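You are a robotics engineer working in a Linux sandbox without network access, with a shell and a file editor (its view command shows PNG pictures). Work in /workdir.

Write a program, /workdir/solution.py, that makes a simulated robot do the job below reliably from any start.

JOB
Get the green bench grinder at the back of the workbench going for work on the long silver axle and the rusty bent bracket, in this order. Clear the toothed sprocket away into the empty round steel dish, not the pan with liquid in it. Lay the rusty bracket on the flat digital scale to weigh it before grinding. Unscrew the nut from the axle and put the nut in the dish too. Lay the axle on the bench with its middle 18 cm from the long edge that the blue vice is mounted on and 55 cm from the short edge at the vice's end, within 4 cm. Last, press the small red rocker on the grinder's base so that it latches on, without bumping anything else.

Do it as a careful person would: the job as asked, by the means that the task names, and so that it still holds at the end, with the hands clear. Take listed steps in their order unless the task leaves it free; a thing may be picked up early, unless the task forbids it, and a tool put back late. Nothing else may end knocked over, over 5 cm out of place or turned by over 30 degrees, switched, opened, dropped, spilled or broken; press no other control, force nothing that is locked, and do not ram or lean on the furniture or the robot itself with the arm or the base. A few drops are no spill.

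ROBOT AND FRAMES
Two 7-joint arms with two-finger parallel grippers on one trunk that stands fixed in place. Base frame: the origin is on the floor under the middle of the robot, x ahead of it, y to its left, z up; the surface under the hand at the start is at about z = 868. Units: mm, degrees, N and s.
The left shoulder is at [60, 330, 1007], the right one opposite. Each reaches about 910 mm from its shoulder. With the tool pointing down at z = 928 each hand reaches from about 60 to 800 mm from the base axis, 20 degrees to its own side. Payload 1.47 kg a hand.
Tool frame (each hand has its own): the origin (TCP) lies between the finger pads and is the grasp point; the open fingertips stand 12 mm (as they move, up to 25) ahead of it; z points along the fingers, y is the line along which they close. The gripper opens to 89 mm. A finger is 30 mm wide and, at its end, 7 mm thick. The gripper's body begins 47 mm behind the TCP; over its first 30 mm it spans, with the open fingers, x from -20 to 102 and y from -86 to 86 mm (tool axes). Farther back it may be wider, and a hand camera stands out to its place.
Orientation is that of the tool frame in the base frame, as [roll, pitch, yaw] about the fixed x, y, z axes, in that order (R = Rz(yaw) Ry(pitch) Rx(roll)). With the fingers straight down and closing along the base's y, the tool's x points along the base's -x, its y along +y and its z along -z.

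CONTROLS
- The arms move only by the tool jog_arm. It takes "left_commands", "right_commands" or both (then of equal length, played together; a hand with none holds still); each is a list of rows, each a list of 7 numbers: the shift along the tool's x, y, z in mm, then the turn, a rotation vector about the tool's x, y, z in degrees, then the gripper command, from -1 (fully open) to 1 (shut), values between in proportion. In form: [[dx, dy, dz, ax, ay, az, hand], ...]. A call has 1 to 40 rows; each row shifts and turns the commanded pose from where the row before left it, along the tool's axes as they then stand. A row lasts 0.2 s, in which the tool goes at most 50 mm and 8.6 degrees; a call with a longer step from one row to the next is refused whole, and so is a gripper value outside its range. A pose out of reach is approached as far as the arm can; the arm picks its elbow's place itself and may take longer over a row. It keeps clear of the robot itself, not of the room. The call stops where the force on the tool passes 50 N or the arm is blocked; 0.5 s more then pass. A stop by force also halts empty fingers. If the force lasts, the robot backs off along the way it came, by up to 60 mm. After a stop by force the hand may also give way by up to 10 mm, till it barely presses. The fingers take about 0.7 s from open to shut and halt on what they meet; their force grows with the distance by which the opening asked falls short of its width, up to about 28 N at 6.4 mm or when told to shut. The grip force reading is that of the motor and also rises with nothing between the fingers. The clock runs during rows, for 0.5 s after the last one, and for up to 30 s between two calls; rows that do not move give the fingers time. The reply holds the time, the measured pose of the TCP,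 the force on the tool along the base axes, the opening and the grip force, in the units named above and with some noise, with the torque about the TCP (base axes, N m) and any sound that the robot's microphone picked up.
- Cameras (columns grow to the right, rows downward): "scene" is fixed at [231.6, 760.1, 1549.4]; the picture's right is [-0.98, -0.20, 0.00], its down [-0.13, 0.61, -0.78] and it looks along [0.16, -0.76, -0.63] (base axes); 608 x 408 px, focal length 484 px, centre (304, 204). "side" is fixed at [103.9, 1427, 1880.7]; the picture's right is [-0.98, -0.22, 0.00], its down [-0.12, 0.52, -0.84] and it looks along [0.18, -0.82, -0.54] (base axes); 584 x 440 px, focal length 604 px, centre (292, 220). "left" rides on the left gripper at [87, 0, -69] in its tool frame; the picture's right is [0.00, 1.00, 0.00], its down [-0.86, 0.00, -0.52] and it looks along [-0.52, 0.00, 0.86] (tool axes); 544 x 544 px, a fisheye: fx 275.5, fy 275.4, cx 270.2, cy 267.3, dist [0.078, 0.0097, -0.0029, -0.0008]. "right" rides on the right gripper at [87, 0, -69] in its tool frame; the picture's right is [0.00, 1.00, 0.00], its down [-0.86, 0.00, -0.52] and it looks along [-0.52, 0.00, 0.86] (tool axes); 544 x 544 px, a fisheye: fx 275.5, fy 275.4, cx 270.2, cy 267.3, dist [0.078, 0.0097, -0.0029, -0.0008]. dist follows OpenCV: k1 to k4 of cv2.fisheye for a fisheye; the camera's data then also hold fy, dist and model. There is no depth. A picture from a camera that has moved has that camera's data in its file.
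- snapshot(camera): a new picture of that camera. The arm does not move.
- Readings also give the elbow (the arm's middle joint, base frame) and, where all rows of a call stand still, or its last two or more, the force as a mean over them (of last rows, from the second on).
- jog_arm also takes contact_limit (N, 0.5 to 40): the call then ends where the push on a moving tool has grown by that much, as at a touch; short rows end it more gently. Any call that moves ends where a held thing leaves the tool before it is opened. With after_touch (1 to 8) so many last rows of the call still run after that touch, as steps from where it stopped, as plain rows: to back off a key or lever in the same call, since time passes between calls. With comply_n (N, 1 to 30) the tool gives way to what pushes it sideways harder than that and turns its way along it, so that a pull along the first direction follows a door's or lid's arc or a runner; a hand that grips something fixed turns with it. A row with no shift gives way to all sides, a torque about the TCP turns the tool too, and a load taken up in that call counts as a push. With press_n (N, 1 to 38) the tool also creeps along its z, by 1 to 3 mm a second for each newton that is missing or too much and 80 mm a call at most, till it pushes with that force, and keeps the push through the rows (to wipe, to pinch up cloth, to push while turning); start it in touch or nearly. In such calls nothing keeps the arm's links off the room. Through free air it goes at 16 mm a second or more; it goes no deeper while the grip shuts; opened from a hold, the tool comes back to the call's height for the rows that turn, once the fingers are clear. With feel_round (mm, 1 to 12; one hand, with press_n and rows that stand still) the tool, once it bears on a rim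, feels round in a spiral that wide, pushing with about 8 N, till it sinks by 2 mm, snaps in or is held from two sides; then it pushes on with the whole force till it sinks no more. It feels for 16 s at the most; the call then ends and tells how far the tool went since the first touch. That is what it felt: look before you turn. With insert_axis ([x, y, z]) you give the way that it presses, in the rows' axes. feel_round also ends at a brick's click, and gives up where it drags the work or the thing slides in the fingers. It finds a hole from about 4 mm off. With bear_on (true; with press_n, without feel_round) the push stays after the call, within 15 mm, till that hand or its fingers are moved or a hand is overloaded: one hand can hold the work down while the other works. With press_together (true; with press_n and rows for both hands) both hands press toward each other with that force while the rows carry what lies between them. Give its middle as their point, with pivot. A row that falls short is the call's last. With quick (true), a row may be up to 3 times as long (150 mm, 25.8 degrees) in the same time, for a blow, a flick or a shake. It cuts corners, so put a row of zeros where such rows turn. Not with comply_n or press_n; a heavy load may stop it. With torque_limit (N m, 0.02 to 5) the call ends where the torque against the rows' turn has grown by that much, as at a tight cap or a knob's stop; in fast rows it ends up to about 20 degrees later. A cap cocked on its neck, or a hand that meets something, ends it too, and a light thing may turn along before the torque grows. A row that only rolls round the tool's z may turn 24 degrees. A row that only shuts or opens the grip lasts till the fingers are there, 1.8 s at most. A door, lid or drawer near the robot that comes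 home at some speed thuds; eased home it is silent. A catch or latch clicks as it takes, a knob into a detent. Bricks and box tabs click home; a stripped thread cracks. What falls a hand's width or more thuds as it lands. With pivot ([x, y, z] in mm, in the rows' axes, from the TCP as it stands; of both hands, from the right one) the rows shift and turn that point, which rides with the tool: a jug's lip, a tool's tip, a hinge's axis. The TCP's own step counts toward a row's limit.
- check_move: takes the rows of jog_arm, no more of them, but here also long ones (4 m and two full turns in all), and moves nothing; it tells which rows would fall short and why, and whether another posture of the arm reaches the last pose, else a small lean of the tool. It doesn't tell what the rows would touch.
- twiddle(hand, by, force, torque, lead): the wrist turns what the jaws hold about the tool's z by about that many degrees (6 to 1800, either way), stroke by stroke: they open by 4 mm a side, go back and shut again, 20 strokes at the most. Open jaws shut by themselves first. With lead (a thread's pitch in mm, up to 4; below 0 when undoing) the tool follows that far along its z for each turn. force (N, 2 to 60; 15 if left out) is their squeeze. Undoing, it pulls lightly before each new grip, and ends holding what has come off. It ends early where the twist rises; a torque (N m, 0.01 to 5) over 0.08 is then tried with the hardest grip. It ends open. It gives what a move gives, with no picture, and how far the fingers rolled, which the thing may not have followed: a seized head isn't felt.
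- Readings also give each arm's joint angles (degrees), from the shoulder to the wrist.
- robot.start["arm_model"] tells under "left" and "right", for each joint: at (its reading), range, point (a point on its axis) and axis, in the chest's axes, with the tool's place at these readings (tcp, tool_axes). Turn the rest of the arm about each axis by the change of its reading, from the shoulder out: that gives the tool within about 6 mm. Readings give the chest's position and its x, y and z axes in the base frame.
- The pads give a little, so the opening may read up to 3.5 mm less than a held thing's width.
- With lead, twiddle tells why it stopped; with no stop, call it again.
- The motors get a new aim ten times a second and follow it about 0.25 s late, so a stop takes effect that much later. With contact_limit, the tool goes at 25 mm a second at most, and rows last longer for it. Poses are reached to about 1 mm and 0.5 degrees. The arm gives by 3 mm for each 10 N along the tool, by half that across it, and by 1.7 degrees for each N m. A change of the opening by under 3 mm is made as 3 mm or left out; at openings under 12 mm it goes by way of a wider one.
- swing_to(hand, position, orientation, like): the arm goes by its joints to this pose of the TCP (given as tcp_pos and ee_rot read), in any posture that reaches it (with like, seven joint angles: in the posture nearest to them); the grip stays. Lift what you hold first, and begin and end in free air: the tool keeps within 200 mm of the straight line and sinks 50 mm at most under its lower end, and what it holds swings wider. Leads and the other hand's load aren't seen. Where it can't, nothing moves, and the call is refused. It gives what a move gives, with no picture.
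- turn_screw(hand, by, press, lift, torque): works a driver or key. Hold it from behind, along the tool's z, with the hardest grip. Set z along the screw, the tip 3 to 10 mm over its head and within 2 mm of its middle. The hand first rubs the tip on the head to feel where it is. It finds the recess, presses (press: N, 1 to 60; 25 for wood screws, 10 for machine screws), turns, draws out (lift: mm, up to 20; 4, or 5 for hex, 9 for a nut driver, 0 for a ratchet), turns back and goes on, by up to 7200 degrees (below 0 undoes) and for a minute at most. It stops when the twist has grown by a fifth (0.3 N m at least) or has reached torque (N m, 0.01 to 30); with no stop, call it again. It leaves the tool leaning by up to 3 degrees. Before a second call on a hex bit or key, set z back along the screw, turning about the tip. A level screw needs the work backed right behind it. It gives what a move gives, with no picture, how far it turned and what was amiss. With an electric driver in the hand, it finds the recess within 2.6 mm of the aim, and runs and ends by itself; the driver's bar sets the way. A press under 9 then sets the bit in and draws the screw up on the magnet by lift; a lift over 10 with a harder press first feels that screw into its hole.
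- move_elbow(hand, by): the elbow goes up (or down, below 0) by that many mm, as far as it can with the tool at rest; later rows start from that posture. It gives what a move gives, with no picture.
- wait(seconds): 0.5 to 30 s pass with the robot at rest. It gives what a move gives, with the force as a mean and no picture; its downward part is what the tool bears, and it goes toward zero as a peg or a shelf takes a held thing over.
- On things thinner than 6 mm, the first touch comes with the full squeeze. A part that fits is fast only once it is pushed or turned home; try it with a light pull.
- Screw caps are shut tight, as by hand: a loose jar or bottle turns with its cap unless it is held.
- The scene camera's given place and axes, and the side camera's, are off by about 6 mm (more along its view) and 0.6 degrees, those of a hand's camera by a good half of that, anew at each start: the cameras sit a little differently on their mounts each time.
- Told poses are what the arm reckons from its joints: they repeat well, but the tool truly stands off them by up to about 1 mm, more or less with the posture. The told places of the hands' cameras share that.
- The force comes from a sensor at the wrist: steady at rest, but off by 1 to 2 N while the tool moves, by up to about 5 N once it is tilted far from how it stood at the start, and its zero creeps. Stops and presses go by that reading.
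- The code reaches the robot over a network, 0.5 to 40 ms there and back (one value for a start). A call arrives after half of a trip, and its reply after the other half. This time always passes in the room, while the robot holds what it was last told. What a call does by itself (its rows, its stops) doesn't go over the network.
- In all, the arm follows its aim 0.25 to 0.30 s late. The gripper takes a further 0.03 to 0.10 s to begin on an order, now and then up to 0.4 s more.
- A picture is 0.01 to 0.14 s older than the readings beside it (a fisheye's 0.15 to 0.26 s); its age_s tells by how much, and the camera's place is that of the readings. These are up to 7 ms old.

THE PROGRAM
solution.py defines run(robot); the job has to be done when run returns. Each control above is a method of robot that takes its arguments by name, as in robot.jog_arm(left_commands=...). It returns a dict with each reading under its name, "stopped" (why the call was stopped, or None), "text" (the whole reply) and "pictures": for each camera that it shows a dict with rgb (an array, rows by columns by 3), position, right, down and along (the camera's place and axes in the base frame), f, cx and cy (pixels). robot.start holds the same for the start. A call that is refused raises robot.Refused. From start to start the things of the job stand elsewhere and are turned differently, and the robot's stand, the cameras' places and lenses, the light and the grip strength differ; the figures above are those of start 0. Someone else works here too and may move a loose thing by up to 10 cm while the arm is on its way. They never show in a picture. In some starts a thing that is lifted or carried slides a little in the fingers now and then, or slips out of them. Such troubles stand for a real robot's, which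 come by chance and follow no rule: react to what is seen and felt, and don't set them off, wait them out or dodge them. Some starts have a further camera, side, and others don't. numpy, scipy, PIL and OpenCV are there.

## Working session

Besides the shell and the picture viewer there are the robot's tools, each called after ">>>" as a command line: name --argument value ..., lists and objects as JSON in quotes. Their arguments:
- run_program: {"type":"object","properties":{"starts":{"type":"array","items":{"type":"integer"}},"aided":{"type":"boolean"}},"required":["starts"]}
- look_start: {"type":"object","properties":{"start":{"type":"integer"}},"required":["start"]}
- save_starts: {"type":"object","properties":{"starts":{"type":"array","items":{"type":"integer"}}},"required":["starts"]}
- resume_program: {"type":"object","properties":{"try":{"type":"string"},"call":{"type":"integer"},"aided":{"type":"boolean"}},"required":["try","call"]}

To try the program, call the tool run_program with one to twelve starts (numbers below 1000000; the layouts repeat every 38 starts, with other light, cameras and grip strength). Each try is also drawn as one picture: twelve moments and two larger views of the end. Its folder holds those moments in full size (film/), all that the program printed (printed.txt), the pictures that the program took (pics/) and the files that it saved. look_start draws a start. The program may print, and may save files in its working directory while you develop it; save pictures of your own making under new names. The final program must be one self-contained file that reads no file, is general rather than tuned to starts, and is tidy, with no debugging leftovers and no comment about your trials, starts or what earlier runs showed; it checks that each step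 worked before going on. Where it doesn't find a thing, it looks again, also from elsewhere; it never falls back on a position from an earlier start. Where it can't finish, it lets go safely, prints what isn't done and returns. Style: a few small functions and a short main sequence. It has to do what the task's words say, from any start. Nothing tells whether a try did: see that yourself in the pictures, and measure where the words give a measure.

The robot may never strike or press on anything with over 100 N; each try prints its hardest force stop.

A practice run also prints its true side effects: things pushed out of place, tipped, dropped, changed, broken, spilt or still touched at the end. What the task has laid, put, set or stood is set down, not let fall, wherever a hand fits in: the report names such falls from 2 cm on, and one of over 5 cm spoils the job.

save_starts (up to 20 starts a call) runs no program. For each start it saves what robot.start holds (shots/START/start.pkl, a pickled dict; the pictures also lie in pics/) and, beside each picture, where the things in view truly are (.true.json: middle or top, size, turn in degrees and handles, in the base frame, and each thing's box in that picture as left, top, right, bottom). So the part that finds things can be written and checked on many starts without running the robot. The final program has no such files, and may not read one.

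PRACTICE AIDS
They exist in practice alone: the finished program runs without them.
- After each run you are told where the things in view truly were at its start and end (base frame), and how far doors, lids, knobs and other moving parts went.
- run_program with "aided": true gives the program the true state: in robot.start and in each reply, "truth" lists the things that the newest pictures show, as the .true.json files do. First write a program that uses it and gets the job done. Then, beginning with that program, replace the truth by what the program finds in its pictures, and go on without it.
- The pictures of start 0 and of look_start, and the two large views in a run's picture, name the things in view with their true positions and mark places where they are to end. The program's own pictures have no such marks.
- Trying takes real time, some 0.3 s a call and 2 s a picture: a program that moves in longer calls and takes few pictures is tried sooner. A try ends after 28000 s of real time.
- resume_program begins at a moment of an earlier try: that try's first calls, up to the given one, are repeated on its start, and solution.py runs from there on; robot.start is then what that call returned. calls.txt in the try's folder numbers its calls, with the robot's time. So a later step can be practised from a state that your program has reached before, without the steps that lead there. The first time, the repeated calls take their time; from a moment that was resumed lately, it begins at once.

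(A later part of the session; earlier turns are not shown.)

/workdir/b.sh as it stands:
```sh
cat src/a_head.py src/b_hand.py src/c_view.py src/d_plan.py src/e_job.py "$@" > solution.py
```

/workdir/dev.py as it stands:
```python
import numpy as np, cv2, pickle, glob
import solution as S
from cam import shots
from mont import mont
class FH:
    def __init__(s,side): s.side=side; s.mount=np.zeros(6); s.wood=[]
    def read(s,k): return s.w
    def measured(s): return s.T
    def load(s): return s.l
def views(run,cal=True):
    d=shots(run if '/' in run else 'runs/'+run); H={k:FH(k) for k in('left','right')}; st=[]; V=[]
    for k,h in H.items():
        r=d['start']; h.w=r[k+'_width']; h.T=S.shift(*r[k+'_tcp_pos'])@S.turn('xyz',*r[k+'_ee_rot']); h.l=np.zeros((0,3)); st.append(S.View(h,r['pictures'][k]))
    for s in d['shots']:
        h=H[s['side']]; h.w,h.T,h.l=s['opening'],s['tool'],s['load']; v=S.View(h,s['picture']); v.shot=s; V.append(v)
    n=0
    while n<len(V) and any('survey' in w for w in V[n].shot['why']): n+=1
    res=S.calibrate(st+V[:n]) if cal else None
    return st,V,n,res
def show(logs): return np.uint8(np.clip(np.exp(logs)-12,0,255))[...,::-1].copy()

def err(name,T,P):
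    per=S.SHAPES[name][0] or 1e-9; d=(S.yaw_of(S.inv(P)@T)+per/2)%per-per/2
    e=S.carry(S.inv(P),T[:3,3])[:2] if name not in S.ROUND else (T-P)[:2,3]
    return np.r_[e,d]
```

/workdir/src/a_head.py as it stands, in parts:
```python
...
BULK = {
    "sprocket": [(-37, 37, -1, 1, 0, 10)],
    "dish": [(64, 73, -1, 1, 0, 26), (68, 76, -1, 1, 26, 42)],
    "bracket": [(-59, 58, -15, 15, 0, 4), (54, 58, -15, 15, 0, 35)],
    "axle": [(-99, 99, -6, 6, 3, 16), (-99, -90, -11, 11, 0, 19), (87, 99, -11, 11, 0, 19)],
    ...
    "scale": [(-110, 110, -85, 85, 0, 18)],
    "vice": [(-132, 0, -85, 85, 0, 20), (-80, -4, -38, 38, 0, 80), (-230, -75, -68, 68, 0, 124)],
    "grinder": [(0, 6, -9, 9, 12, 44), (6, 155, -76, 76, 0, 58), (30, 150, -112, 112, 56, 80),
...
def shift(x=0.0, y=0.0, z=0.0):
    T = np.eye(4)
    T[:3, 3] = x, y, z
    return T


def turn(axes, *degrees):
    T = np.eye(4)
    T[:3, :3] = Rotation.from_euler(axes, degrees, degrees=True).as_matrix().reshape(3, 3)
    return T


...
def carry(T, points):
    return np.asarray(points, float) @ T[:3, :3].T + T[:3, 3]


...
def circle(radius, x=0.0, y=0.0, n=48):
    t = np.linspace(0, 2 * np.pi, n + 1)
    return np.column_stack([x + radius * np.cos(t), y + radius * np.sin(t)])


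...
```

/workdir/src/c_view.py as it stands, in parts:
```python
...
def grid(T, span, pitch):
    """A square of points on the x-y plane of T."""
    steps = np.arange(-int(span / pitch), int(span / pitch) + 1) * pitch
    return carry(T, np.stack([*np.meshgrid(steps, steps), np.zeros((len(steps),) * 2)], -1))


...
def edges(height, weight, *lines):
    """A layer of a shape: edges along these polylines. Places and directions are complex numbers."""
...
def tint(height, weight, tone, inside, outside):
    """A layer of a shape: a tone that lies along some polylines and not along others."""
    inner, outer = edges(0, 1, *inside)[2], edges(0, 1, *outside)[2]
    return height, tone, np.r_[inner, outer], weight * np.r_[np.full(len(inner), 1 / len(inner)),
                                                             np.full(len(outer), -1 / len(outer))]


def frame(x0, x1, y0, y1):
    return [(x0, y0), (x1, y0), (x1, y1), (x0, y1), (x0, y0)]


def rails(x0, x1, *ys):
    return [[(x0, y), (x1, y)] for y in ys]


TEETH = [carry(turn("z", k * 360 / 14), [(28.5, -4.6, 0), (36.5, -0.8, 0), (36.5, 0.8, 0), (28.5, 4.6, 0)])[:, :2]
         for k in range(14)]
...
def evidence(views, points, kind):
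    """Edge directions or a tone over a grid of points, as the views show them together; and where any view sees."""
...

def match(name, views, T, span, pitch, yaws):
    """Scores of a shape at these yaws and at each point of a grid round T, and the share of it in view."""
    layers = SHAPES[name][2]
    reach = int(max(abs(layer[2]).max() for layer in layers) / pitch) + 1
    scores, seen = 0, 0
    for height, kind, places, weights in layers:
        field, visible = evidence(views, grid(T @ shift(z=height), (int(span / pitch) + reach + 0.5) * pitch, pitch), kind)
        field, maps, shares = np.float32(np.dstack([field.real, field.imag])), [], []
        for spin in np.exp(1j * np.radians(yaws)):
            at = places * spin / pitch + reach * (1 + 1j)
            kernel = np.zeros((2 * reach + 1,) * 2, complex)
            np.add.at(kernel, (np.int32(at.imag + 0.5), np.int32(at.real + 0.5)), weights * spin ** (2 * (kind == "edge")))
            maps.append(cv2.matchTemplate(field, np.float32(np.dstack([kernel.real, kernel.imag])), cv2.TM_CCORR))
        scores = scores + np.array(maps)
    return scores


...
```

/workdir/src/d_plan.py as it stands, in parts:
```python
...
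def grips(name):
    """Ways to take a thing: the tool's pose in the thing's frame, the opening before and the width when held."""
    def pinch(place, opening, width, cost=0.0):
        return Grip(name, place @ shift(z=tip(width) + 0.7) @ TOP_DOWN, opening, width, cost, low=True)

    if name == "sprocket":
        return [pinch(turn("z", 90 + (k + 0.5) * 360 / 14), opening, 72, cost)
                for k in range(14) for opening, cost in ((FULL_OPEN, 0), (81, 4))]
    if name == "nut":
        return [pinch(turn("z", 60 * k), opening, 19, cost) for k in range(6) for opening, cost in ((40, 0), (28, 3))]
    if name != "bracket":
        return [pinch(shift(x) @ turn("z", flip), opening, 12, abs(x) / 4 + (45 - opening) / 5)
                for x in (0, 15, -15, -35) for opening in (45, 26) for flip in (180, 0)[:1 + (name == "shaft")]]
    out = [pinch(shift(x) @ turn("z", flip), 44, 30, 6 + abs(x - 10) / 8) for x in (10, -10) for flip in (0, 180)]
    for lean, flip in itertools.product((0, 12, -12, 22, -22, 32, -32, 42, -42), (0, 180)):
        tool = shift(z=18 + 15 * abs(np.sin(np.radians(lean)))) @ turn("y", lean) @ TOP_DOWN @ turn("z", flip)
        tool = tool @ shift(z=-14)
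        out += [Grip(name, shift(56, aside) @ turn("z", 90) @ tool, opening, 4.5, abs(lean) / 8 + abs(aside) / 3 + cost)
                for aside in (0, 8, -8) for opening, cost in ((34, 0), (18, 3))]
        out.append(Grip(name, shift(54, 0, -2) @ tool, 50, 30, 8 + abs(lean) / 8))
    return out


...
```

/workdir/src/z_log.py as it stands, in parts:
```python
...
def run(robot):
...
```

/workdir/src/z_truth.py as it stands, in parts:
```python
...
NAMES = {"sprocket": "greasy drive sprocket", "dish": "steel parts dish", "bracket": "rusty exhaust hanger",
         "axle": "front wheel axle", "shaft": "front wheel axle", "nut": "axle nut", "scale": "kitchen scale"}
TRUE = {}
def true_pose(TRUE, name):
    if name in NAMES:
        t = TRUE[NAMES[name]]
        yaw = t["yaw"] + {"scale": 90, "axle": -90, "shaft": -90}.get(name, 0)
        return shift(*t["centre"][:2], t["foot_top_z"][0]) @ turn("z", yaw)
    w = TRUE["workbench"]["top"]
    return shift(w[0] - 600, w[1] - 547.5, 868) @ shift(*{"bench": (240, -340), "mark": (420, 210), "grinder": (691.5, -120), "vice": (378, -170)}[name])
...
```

View /workdir/v/a.png

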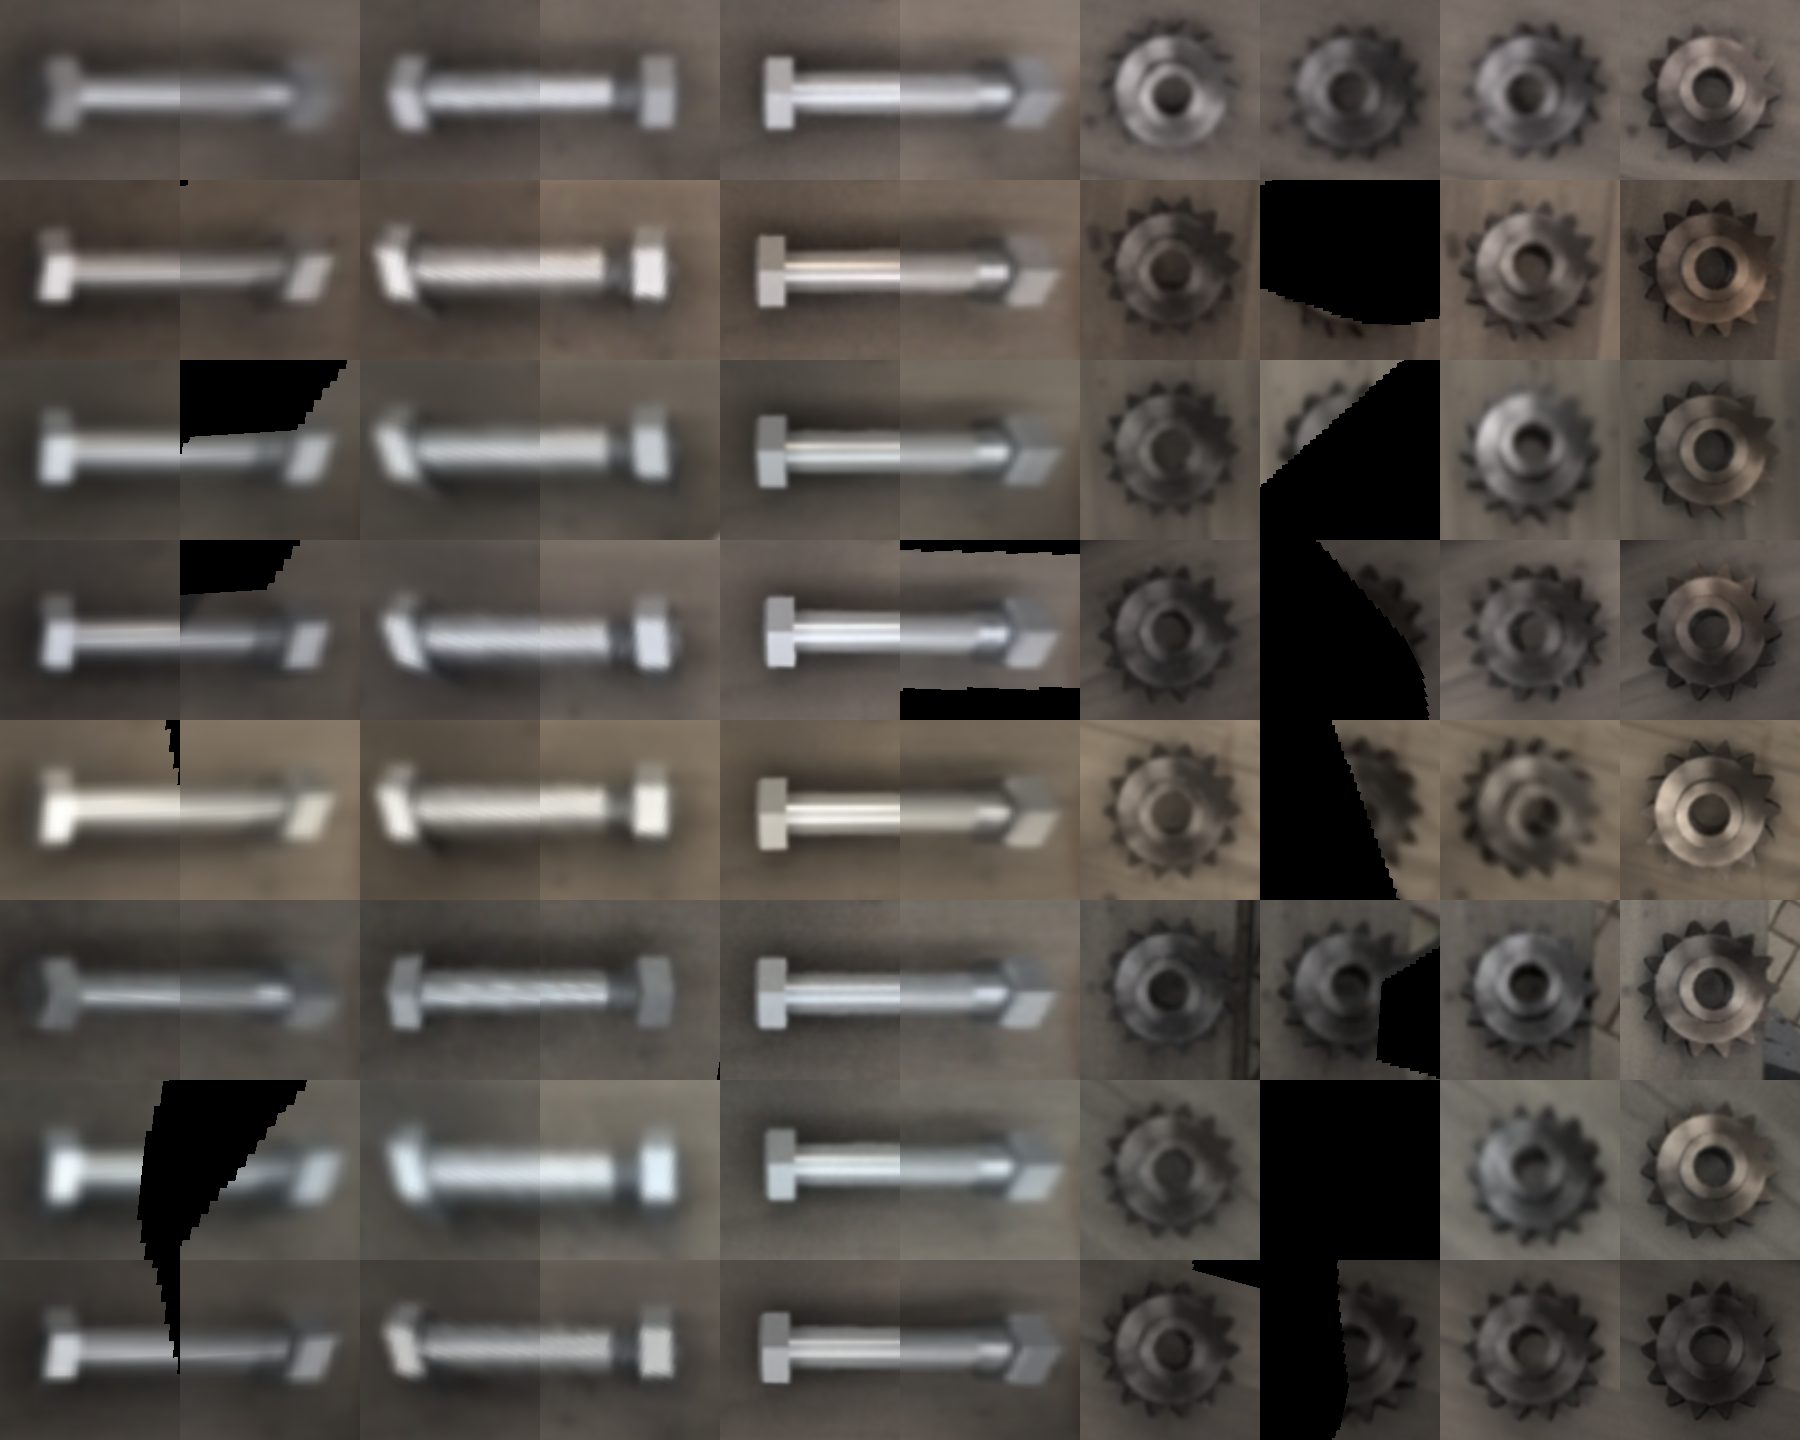

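```bash
cd /workdir; python - <<'E'
s=open('src/c_view.py').read()
i,k=s.index('TEETH ='),s.index('TONES =')
s=s[:i]+'''TEETH = [carry(turn("z", k * 360 / 14), [(30, -4, 0), (36.5, -0.8, 0), (36.5, 0.8, 0), (30, 4, 0)])[:, :2]
         for k in range(14)]
HEAD = [(-90.5, -6), (-90.5, -10), (-98.5, -10), (-98.5, 10), (-90.5, 10), (-90.5, 6)]
NUT_END = [(88, -6), (88, -10), (97.5, -10), (97.5, 10), (88, 10), (88, 6)]
SHINE = tint(11, 0.3, "bright", rails(-97, 78, -3, 0, 3), [frame(-106, 106, -14, 14)])

# What each thing looks like from above: (turn after which it looks the same, least score, layers).
SHAPES = {
    "sprocket": (360 / 14, 0.3, [edges(6, 0.4, *TEETH), edges(7, 0.2, circle(28.5)),
                                 edges(9, 0.2, circle(10.3)), edges(9, 0.2, circle(17))]),
    "dish": (0, 0.4, [edges(42, 0.55, circle(74.5)), edges(3, 0.3, circle(63)),
                      tint(3, 0.15, "bright", [circle(54)], [circle(100)])]),
    "bracket": (360, 0.35, [edges(4, 0.35, [(45, -15), (-58.5, -15), (-58.5, 15), (45, 15)]),
                            edges(5, 0.15, circle(4.8, -45.5), circle(4.8, 19.5)),
                            edges(35, 0.15, frame(55.3, 59.3, -15, 15)),
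                            tint(4, 0.35, "rust", rails(-54, 52, -10, 0, 10), [frame(-66, 70, -22, 22)])]),
    "axle": (360, 0.35, [edges(9.5, 0.3, *rails(-88, 78, -6, 6)), edges(11, 0.25, HEAD, NUT_END), SHINE,
                         edges(13, 0.05, [(79, -4), (79, 4)]),
                         tint(13, 0.1, "bright", rails(-86, -81, -2, 2), rails(81, 86, -2, 2))]),
    "shaft": (360, 0.35, [edges(8, 0.35, *rails(-88, 95, -6, 6)), edges(11, 0.35, HEAD), SHINE]),
    "nut": (60, 0.35, [edges(10, 0.6, circle(11, n=6)), edges(10, 0.4, circle(5.6))]),
    "scale": (360, 0.4, [edges(18, 0.5, *rails(-92, 92, -84, 84), *([(x, -66), (x, 66)] for x in (-109, 109))),
                         edges(18, 0.2, frame(-98, -74, -30, 30), circle(8.5, -86, -55)),
                         tint(18, 0.3, "bright", [frame(-65, 98, -72, 72)], [frame(-122, 122, -97, 97)])]),
    "vice": (360, 0.3, [edges(10, 0.3, *rails(-120, -20, -84, 84), [(-5, -68), (-5, 68)]),
                        edges(20, 0.2, circle(8, -39, -67), circle(8, -39, 67)),
                        tint(10, 0.5, "blue", [frame(-125, -13, -77, 77)], rails(-125, 5, -94, 94) + [[(5, -94), (5, 94)]])]),
    "grinder": (360, 0.3, [edges(100, 0.45, frame(-35.5, -3.5, -169, -109), frame(-35.5, -3.5, 109, 169)),
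                           tint(30, 0.3, "rust", rails(-2, 8, -5, 0, 5), rails(2, 12, -18, -14, 14, 18)),
                           tint(45, 0.25, "green", [frame(20, 90, -60, 60)], [frame(-70, -20, -60, 60)])]),
    "bench": (360, 0.3, [edges(0, 0.5, [(0, 0), (420, 0)]), edges(0, 0.5, [(0, 0), (0, 70)], [(0, 280), (0, 800)])]),
}
'''+s[k:]
i=s.index('def match')
s=s[:i]+'''def match(layers, views, T, span, pitch, yaws):
    """Scores of a shape at these yaws and at each point of a grid round T; and the share of it in view at T."""
    reach = int(max(abs(layer[2]).max() for layer in layers) / pitch) + 1
    width, scores, shares = (int(span / pitch) + reach + 0.5) * pitch, 0, []
    for height, kind, places, weights in layers:
        field, visible = evidence(views, grid(T @ shift(z=height), width, pitch), kind)
        field, maps = np.float32(np.dstack([field.real, field.imag])), []
        for spin in np.exp(1j * np.radians(yaws)):
            kernel = np.zeros((2 * reach + 1,) * 2, complex)
            np.add.at(kernel, cells(places * spin / pitch, kernel), weights * (spin ** 2 if kind == "edge" else 1))
            maps.append(cv2.matchTemplate(field, np.float32(np.dstack([kernel.real, kernel.imag])), cv2.TM_CCORR))
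        scores = scores + np.array(maps)
        shares.append(visible[cells(places / pitch, visible)] @ abs(weights) / (1 if kind == "edge" else 2))
    return scores, sum(shares)


def cells(places, array):
    return tuple(np.int32(np.round(part)) + len(array) // 2 for part in (places.imag, places.real))


def locate(name, views, T, span, swing=180.0, allowed=None):
    """(score, share in view, pose) of the best fit of a thing within a span and a swing of T."""
    period, _, layers = SHAPES[name]
    radius = max(abs(layer[2]).max() for layer in layers)
    coarse, swing = np.clip(radius / 40, 1.3, 3), min(swing, period / 2)
    for span, pitch in ((span, coarse), (2 * coarse, coarse / 3)):
        step = np.degrees(2.2 * pitch / radius)
        yaws, points = np.linspace(-swing, swing, 2 * int(np.ceil(swing / step)) + 1), grid(T, span, pitch)
        scores, share = match(layers, views, T, span, pitch, yaws)
        scores -= abs(yaws)[:, None, None] / 8000 + (~allowed(points) if allowed else 0)
        k, row, column = np.unravel_index(scores.argmax(), scores.shape)
        T, swing = shift(*points[row, column] - T[:3, 3]) @ T @ turn("z", yaws[k]), min(swing, step)
    return scores.max() / max(share, 0.5), share, T
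'''
open('src/c_view.py','w').write(s)
s=open('src/d_plan.py').read()
s=s.replace("shift(56, aside)","shift(57.3, aside)").replace("shift(54, 0, -2)","shift(55, 0, -2)")
open('src/d_plan.py','w').write(s)
s=open('src/a_head.py').read()
s=s.replace("[(-59, 58, -15, 15, 0, 4), (54, 58, -15, 15, 0, 35)]","[(-59, 59, -15, 15, 0, 4), (55, 59, -15, 15, 0, 35)]").replace("(-132, 0, -85, 85, 0, 20)","(-136, -3, -85, 85, 0, 20)")
open('src/a_head.py','w').write(s)
E
sh b.sh src/z_truth.py src/z_log.py; cat > vt.py <<'E'
"""vt.py mode names runs... : offline check of the finder against the truth"""
import sys,time,os
os.environ['OMP_NUM_THREADS']='1'
from dev import *
from multiprocessing import Pool
cv2.setNumThreads(1)
np.set_printoptions(precision=1,suppress=True,linewidth=170)
mode,names=sys.argv[1],sys.argv[2].split(',')
runs=[r for p in sys.argv[3:] for r in sorted(glob.glob('runs/'+p))]
def one(run):
    st,V,n,res=views(run); R=[]
    B=S.true_pose(V[n-1].shot['truth'],'bench')
    def onb(p):
        q=S.carry(S.inv(B),p); return (q[...,0]>10)&(q[...,0]<520)&(q[...,1]>10)
    sets=[(V[:n],V[n-1].shot,-1)] if mode=='survey' else [([v],v.shot,i) for i,v in enumerate(V) if i>=n]
    for vs,sh,i in sets:
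        held=[g[0] for T,g in sh['tools'].values() if g]; TR=sh['truth']
        off=np.linalg.norm(np.subtract(TR['axle nut']['centre'],TR['front wheel axle']['centre']))
        bare=abs(off-92.5)>4 or TR['axle nut']['tilt']<45
        for name in names:
            if name in held or (name in('axle','shaft') and ({'axle','shaft'}&set(held) or (name=='shaft')!=bare)) or (name=='nut' and not bare): continue
            if i>=0 and name in S.NAMES and S.NAMES[name] not in sh['now']: continue
            P=S.true_pose(TR,name); t=time.time()
            T0,span=(B@S.shift(260,400),400) if i<0 else (S.shift(31,-17)@P,130)
            sw=15 if name in('vice','grinder','bench') else 180
            if name=='bench': T0,span=S.shift(20,-30)@P,70
            al=onb if name!='bench' else None
            sc,share,T=S.locate(name,vs,T0,span,sw,al); t=time.time()-t
            far=lambda p:(np.linalg.norm((p-P[:3,3])[...,:2],axis=-1)>(12 if name=='nut' else 30 if name in('sprocket','dish','grinder','bench','vice') else 90))&(onb(p) if al else True)
            f=S.locate(name,vs,T0,span,sw,far)
            R.append((name,run[5:],i,sh['why'][1],sc,share,err(name,T,P),f[0],f[1],t))
    return R
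R=[r for x in Pool(2).map(one,runs,1) for r in x]
pickle.dump(R,open(f'/tmp/vt_{mode}.pkl','wb'))
for name in names:
    Q=[r for r in R if r[0]==name]; G=[r for r in Q if np.linalg.norm(r[6][:2])<6 and abs(r[6][2])<8]
    if not Q: continue
    E=np.array([r[6] for r in G]); ok=[r for r in G if r[5]>0.45]
    print(f"{name}: n {len(Q)} good {len(G)} score(share>.45) pct0/10/50",np.percentile([100*r[4] for r in ok],[0,10,50]),'false pct50/90/100',np.percentile([100*r[7] for r in Q],[50,90,100]),'err mean',E.mean(0),'sd',E.std(0),'max',abs(E).max(0),'t %.1f'%np.mean([r[9] for r in Q]))
    bad=sorted([r for r in Q if not any(r is g for g in G)],key=lambda r:-r[4])[:5]
    for r in bad: print('    BAD',*r[1:4],'%.2f %.2f'%r[4:6],r[6])
    for r in sorted(ok,key=lambda r:r[4])[:3]: print('    low',*r[1:4],'%.2f %.2f'%r[4:6],r[6])
E
time python vt.py survey vice,grinder,bench,scale,dish,sprocket,bracket,axle '010*'
```

```text
vice: n 8 good 8 score(share>.45) pct0/10/50 [52.5 61.4 74. ] false pct50/90/100 [36.4 37.7 38.4] err mean [0.2 0.  0. ] sd [1.3 1.1 0. ] max [2. 2. 0.] t 1.1
    low 010_start29 -1 _survey 0.52 1.00 [0. 1. 0.]
    low 010_start3 -1 _survey 0.65 1.00 [2. 0. 0.]
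    low 010_start7 -1 _survey 0.73 1.00 [-1.  0.  0.]
grinder: n 8 good 8 score(share>.45) pct0/10/50 [84.2 85.3 90.1] false pct50/90/100 [31.1 34.7 36.1] err mean [0.1 0.5 0.1] sd [1.  0.7 0.2] max [1.5 2.  0.5] t 1.1
    low 010_start29 -1 _survey 0.84 1.00 [1.5 1.  0. ]
    low 010_start30 -1 _survey 0.86 1.00 [0.5 0.  0.5]
    low 010_start14 -1 _survey 0.89 1.00 [1.5 2.  0. ]
bench: n 8 good 8 score(share>.45) pct0/10/50 [73.9 74.9 80.2] false pct50/90/100 [53.  55.6 55.8] err mean [ 0.5  1.2 -0. ] sd [1.2 1.3 0.1] max [2.  4.  0.2] t 11.4
    low 010_start29 -1 _survey 0.74 1.00 [1. 1. 0.]
    low 010_start3 -1 _survey 0.75 1.00 [2. 1. 0.]
    low 010_start30 -1 _survey 0.77 1.00 [ 1. -1.  0.]
scale: n 8 good 8 score(share>.45) pct0/10/50 [87.2 88.2 89.6] false pct50/90/100 [21.9 27.4 27.5] err mean [0.  0.5 0. ] sd [0.9 0.7 0. ] max [1.  1.5 0. ] t 3.8
    low 010_start30 -1 _survey 0.87 1.00 [-1.  -0.5  0. ]
    low 010_start17 -1 _survey 0.89 1.00 [-1.   0.5  0. ]
    low 010_start14 -1 _survey 0.89 1.00 [1.  0.5 0. ]
dish: n 8 good 8 score(share>.45) pct0/10/50 [68.5 71.3 73.8] false pct50/90/100 [30.1 33.3 33.4] err mean [ 0.4  1.  -0. ] sd [0.9 0.5 0. ] max [1.8 2.  0. ] t 0.7
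    low 010_start17 -1 _survey 0.68 1.00 [-1.5  0.7  0. ]
    low 010_start7 -1 _survey 0.73 1.00 [ 0.5  2.  -0. ]
    low 010_start30 -1 _survey 0.74 1.00 [ 0.2  0.8 -0. ]
sprocket: n 8 good 8 score(share>.45) pct0/10/50 [37.1 38.6 41.2] false pct50/90/100 [17.6 18.  18.4] err mean [0.1 0.4 0.1] sd [0.7 0.6 0.7] max [1.5 1.4 1.1] t 3.1
    low 010_start30 -1 _survey 0.37 1.00 [-0.4 -0.6  0.9]
    low 010_start3 -1 _survey 0.39 1.00 [0.9 0.  0.1]
    low 010_start14 -1 _survey 0.40 1.00 [1.5 0.2 0.4]
bracket: n 8 good 8 score(share>.45) pct0/10/50 [60.2 61.6 67.9] false pct50/90/100 [25.5 27.5 30.4] err mean [0.  0.  0.1] sd [1.1 0.7 0.3] max [2.7 1.4 0.4] t 12.3
    low 010_start37 -1 _survey 0.60 1.00 [ 0.3 -0.4  0.3]
    low 010_start30 -1 _survey 0.62 1.00 [ 0.9  1.4 -0.2]
    low 010_start14 -1 _survey 0.64 1.00 [-2.7 -0.2  0.3]
axle: n 8 good 8 score(share>.45) pct0/10/50 [67.  68.2 70.4] false pct50/90/100 [38.9 44.1 44.1] err mean [-0.6 -0.3  0. ] sd [0.6 1.1 0. ] max [1.2 1.8 0. ] t 4.6
    low 010_start17 -1 _survey 0.67 1.00 [-1.2 -1.8  0. ]
    low 010_start37 -1 _survey 0.69 1.00 [-0.3 -1.8  0. ]
    low 010_start14 -1 _survey 0.69 1.00 [-0.3  0.9  0. ]
real	5m11.652s
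user	9m45.177s
sys	0m29.022s
```

```bash
cd /workdir && cat b.sh && wc -l src/*.py && cat src/a_head.py src/b_hand.py
```

```text
cat src/a_head.py src/b_hand.py src/c_view.py src/d_plan.py src/e_job.py "$@" > solution.py
  189 src/a_head.py
   90 src/b_hand.py
  192 src/c_view.py
  169 src/d_plan.py
  222 src/e_job.py
   12 src/z_collect.py
   47 src/z_log.py
   38 src/z_truth.py
  959 total
"""Tidy the bench, take the nut off the axle and switch the grinder on.

Poses are 4 x 4 matrices in the base frame (mm). A thing's pose has its origin on the surface under it.
"""
import itertools
from collections import namedtuple

import cv2
import numpy as np
from numpy.linalg import inv, norm
from scipy.optimize import least_squares
from scipy.spatial.transform import Rotation

BENCH = 868.0
UP = np.array([0.0, 0.0, 1.0])
FULL_OPEN = 88.8
SHOULDER = {"left": np.array([60.0, 330.0, 1007.0]), "right": np.array([60.0, -330.0, 1007.0])}

# Room that each thing takes, as boxes (x0, x1, y0, y1, z0, z1) in its own frame; for round things x is the radius.
BULK = {
    "sprocket": [(-37, 37, -1, 1, 0, 10)],
    "dish": [(64, 73, -1, 1, 0, 26), (68, 76, -1, 1, 26, 42)],
    "bracket": [(-59, 59, -15, 15, 0, 4), (55, 59, -15, 15, 0, 35)],
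    "axle": [(-99, 99, -6, 6, 3, 16), (-99, -90, -11, 11, 0, 19), (87, 99, -11, 11, 0, 19)],
    "shaft": [(-99, 99, -6, 6, 1, 16), (-99, -90, -11, 11, 0, 19)],
    "nut": [(-11, 11, -1, 1, 0, 10)],
    "scale": [(-110, 110, -85, 85, 0, 18)],
    "vice": [(-136, -3, -85, 85, 0, 20), (-80, -4, -38, 38, 0, 80), (-230, -75, -68, 68, 0, 124)],
    "grinder": [(0, 6, -9, 9, 12, 44), (6, 155, -76, 76, 0, 58), (30, 150, -112, 112, 56, 80),
                (13, 150, -112, 112, 80, 193)]
    + [(x0, x1, y - w, y + w, z0, z1) for y in (-139, 139)
       for x0, x1, w, z0, z1 in ((-11, 170, 30, 32, 218), (-37, 0, 32, 60, 105), (-3, 40, 50, 185, 235))],
    "bench": [(90, 900, -600, -95, 0, 125), (220, 900, -600, -120, 0, 400)],
}
ROUND = ("sprocket", "dish", "nut")
FLOOR = {"bench": 0.0, "mark": 0.0, "dish": 14.0, "scale": 18.0}


class Trouble(Exception):
    """A step that could not be done."""


# ---------------------------------------------------------------- geometry

def unit(v):
    return np.asarray(v, float) / norm(v)


def shift(x=0.0, y=0.0, z=0.0):
    T = np.eye(4)
    T[:3, 3] = x, y, z
    return T


def turn(axes, *degrees):
    T = np.eye(4)
    T[:3, :3] = Rotation.from_euler(axes, degrees, degrees=True).as_matrix().reshape(3, 3)
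    return T


def pose(p, z, x):
    """The pose at p with its z axis along z and its x axis as near to x as can be."""
    z = unit(z)
    y = unit(np.cross(z, x))
    T = shift(*p)
    T[:3, :3] = np.column_stack([np.cross(y, z), y, z])
    return T


def carry(T, points):
    return np.asarray(points, float) @ T[:3, :3].T + T[:3, 3]


def gap(A, B):
    return norm(A[:3, 3] - B[:3, 3])


def angle(A, B):
    return np.degrees(Rotation.from_matrix(A[:3, :3].T @ B[:3, :3]).magnitude())


def yaw_of(T):
    return np.degrees(np.arctan2(T[1, 0], T[0, 0]))


def box_points(boxes, pitch):
    """Points on the faces of boxes."""
    out = []
    for box in boxes:
        lo, hi = np.array(box[0::2], float), np.array(box[1::2], float)
        axes = [np.linspace(a, b, int(np.ceil(abs(b - a) / pitch)) + 1) for a, b in zip(lo, hi)]
        grid = np.stack(np.meshgrid(*axes), -1).reshape(-1, 3)
        out.append(grid[((grid == lo) | (grid == hi)).any(1)])
    return np.vstack(out)


def circle(radius, x=0.0, y=0.0, n=48):
    t = np.linspace(0, 2 * np.pi, n + 1)
    return np.column_stack([x + radius * np.cos(t), y + radius * np.sin(t)])


def thing_points(name):
    if name in ROUND:
        return np.vstack([np.insert(circle(b[1], n=16), 2, z, 1) for b in BULK[name] for z in b[4:]])
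    return box_points(BULK[name], 12)


# ---------------------------------------------------------------- the hand's shape, reach and clearance

def tip(opening):
    """How far the fingertips stand ahead of the TCP."""
    return float(np.interp(opening, [0, 22, 45, 56, 67, 78, 89], [24.6, 25.4, 23.7, 22, 19.5, 16.3, 12.3]))


def hand_boxes(opening):
    """Fingers with their links, and the gripper's body."""
    y, z, link = opening / 2, tip(opening), 56 + 0.36 * opening
    finger = [(-15, 15, y, y + 6, z - 13, z), (-15, 15, y, y + 13, z - 50, z - 13),
              (-14, 14, y, y + 26, -50, z - 50), (-14, 14, y, link, -85, -35 - 0.16 * opening)]
    fingers = [(a, b, s * c, s * d, e, f) for a, b, c, d, e, f in finger for s in (-1, 1)]
    return fingers, [(-24, 35, -53, 53, -80, -45), (-37, 38, -53, 53, -200, -80)]


def hand_points(opening):
    fingers, body = hand_boxes(opening)
    fittings = [(-58, -37, -18, 18, -119, -81), (73, 111, -15, 15, -102, -65), (38, 73, -6, 6, -128, -98)]
    wrist = [np.insert(circle(r, n=20), 2, z, 1) for r, z in ((75, -215), (115, -250))]
    return np.vstack([box_points(fingers[:4], 8), box_points(fingers[4:] + body + fittings, 18)] + wrist)


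def clearance(poses, points, things):
    """The least distance from the tool's points, at any of these poses, to these things; below 0 inside them."""
    cloud = np.vstack([carry(T, points) for T in poses])
    least = 100.0
    for name, T in things.items():
        local = carry(inv(T), cloud)
        if name in ROUND:
            local = np.column_stack([np.hypot(local[:, 0], local[:, 1]), 0 * local[:, 0], local[:, 2]])
        first, last = local.min(0), local.max(0)
        for box in BULK[name]:
            lo, hi = np.array(box[0::2]), np.array(box[1::2])
            if np.maximum(lo - last, first - hi).max() < max(least, 0):
                outside = np.maximum(lo - local, local - hi)
                least = min(least, (norm(np.maximum(outside, 0), axis=1) + np.minimum(outside.max(1), 0)).min())
    return least


def unrolled(side, p, z):
    """The tool's pose at p, pointing along z, with the last joint about midway."""
    out = unit(unit((p - SHOULDER[side])[:2]) + unit((p - 247 * z - SHOULDER[side])[:2]))
    out = np.append(out, 0)
    return pose(p, z, out + (out @ z) / (1 - z[2]) * (UP - z))


def roll_of(side, T):
    return yaw_of(inv(unrolled(side, T[:3, 3], T[:3, 2])) @ T)


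def reaches(side, T):
    arm = T[:3, 3] - 247 * T[:3, 2] - SHOULDER[side]
    along = arm @ T[:3, 2]
    stretch = np.hypot(along, norm(arm - along * T[:3, 2]) - 76)
    return 165 < stretch < 636 and (stretch < 560 or abs(roll_of(side, T)) < 171)


def strain(side, T):
    """A cost for postures near the last joint's stop."""
    roll = abs(roll_of(side, T))
    return roll / 90 + max(roll - 160, 0) / 5


def straight(A, B, pace):
    """Poses on the shortest way from A to B, a row apart."""
    swing = Rotation.from_matrix(A[:3, :3].T @ B[:3, :3]).as_rotvec()
    path = []
    for t in np.linspace(0, 1, int(max(gap(A, B) / pace, angle(A, B) / 7)) + 2)[1:]:
        path.append((1 - t) * A + t * B)
        path[-1][:3, :3] = A[:3, :3] @ Rotation.from_rotvec(t * swing).as_matrix()
    return path


def sweep(side, a, b):
    """Poses a row apart between two stops, each given as place, pointing direction and roll."""
    for n in itertools.count(int(max(norm(a[:3] - b[:3]) / 30, abs(a[6] - b[6]) / 8)) + 2):
        path = [unrolled(side, s[:3], unit(s[3:6])) @ turn("z", s[6]) for s in np.linspace(a, b, n)]
        if max(map(angle, path, path[1:])) < 8.4:
            return path[1:]


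# ---------------------------------------------------------------- one arm

class Hand:
    def __init__(self, robot, side, readings):
        self.robot, self.side, self.readings = robot, side, readings
        self.aim = self.measured()
        self.asked = FULL_OPEN
        self.mount, self.wood = np.zeros(6), []
        self.held, self.failed, self.heard = None, [], ""

    def read(self, key):
        return self.readings[f"{self.side}_{key}"]

    def measured(self):
        return shift(*self.read("tcp_pos")) @ turn("xyz", *self.read("ee_rot"))

    def here(self):
        """The commanded pose, which falls back to the measured one where the arm did not follow."""
        now = self.measured()
        if gap(now, self.aim) > 2.5 or angle(now, self.aim) > 1.5:
            self.aim = now
        return self.aim

    def call(self, control, **arguments):
        reply = getattr(self.robot, control)(**arguments)
        self.readings.update(reply)
        self.heard += "".join(line for line in reply["text"].splitlines() if line.startswith("heard"))
        return reply

    def jog(self, rows, **options):
        command = float(np.clip(1 - 2 * self.asked / FULL_OPEN, -1, 1))
        rows = [[*map(float, row), command] for row in rows]
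        return self.call("jog_arm", **{f"{self.side}_commands": rows}, **options)

    def follow(self, path, **options):
        """Go through the poses; False if the call was stopped on the way."""
        for i in range(0, len(path), 40):
            part = [self.here()] + path[i:i + 40]
            steps = [inv(A) @ B for A, B in zip(part, part[1:])]
            rows = [[*S[:3, 3], *Rotation.from_matrix(S[:3, :3]).as_rotvec(degrees=True)] for S in steps]
            stopped = self.jog(rows, **options)["stopped"]
            self.aim = self.measured() if stopped else part[-1]
            if stopped:
                return False
        return True

    def go(self, T, pace=25.0, **options):
        return self.follow(straight(self.here(), T, pace), **options)

    def feel(self, T, force=3.5, pace=5.0):
        """Go straight toward T, gently; True if something was touched on the way."""
        return not self.go(T, pace, contact_limit=force)

    def grip(self, opening):
        self.asked = opening
        self.jog([[0] * 6])

    def holds(self):
        """Whether the thing that was taken is still between the fingers; if not, it is written off."""
        if self.held and not max(self.held.width - 4, 2) < self.read("width") < self.held.width + 4:
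            self.held = None
        return self.held is not None

    def load(self):
        return load_points(self.held) if self.held else np.zeros((0, 3))

    def travel(self, T, things):
        """Go to T through free air, higher up and nearer the shoulder where the straight way is tight."""
        first, last = (np.r_[S[:3, 3], S[:3, 2], roll_of(self.side, S)] for S in (self.here(), T))
        joint = self.read("joint angles")[6] * (1 if self.side == "right" else -1)
        first[6] += 360 * round((joint - first[6]) / 360)
        points, best = np.vstack([hand_points(self.read("width")), self.load()]), None
        for rise, pull in ((0, 0), (40, 0), (30, 60), (80, 40), (80, 120), (140, 120), (160, 220)):
            height = min(first[2], last[2]) + rise
            stops = [first, *(self.drawn_in(stop, height, pull) for stop in (first, last) if rise), last]
            path = [P for a, b in zip(stops, stops[1:]) for P in sweep(self.side, a, b)]
            room = min(clearance(path, points, things), 30) - 20 * (not all(reaches(self.side, P) for P in path))
            if best is None or room > best[0] + 3:
                best = room, path
            if room >= 27:
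                break
        return self.follow(best[1]) and gap(self.measured(), T) < 6 and angle(self.measured(), T) < 3

    def drawn_in(self, stop, height, pull):
        arm = (stop[:3] - SHOULDER[self.side])[:2]
        return np.r_[stop[:2] - unit(arm) * np.clip(norm(arm) - 380, 0, pull), max(height, stop[2]), stop[3:]]

    def look(self):
        self.call("wait", seconds=0.5)
        return View(self, self.call("snapshot", camera=self.side)["pictures"][self.side])
```

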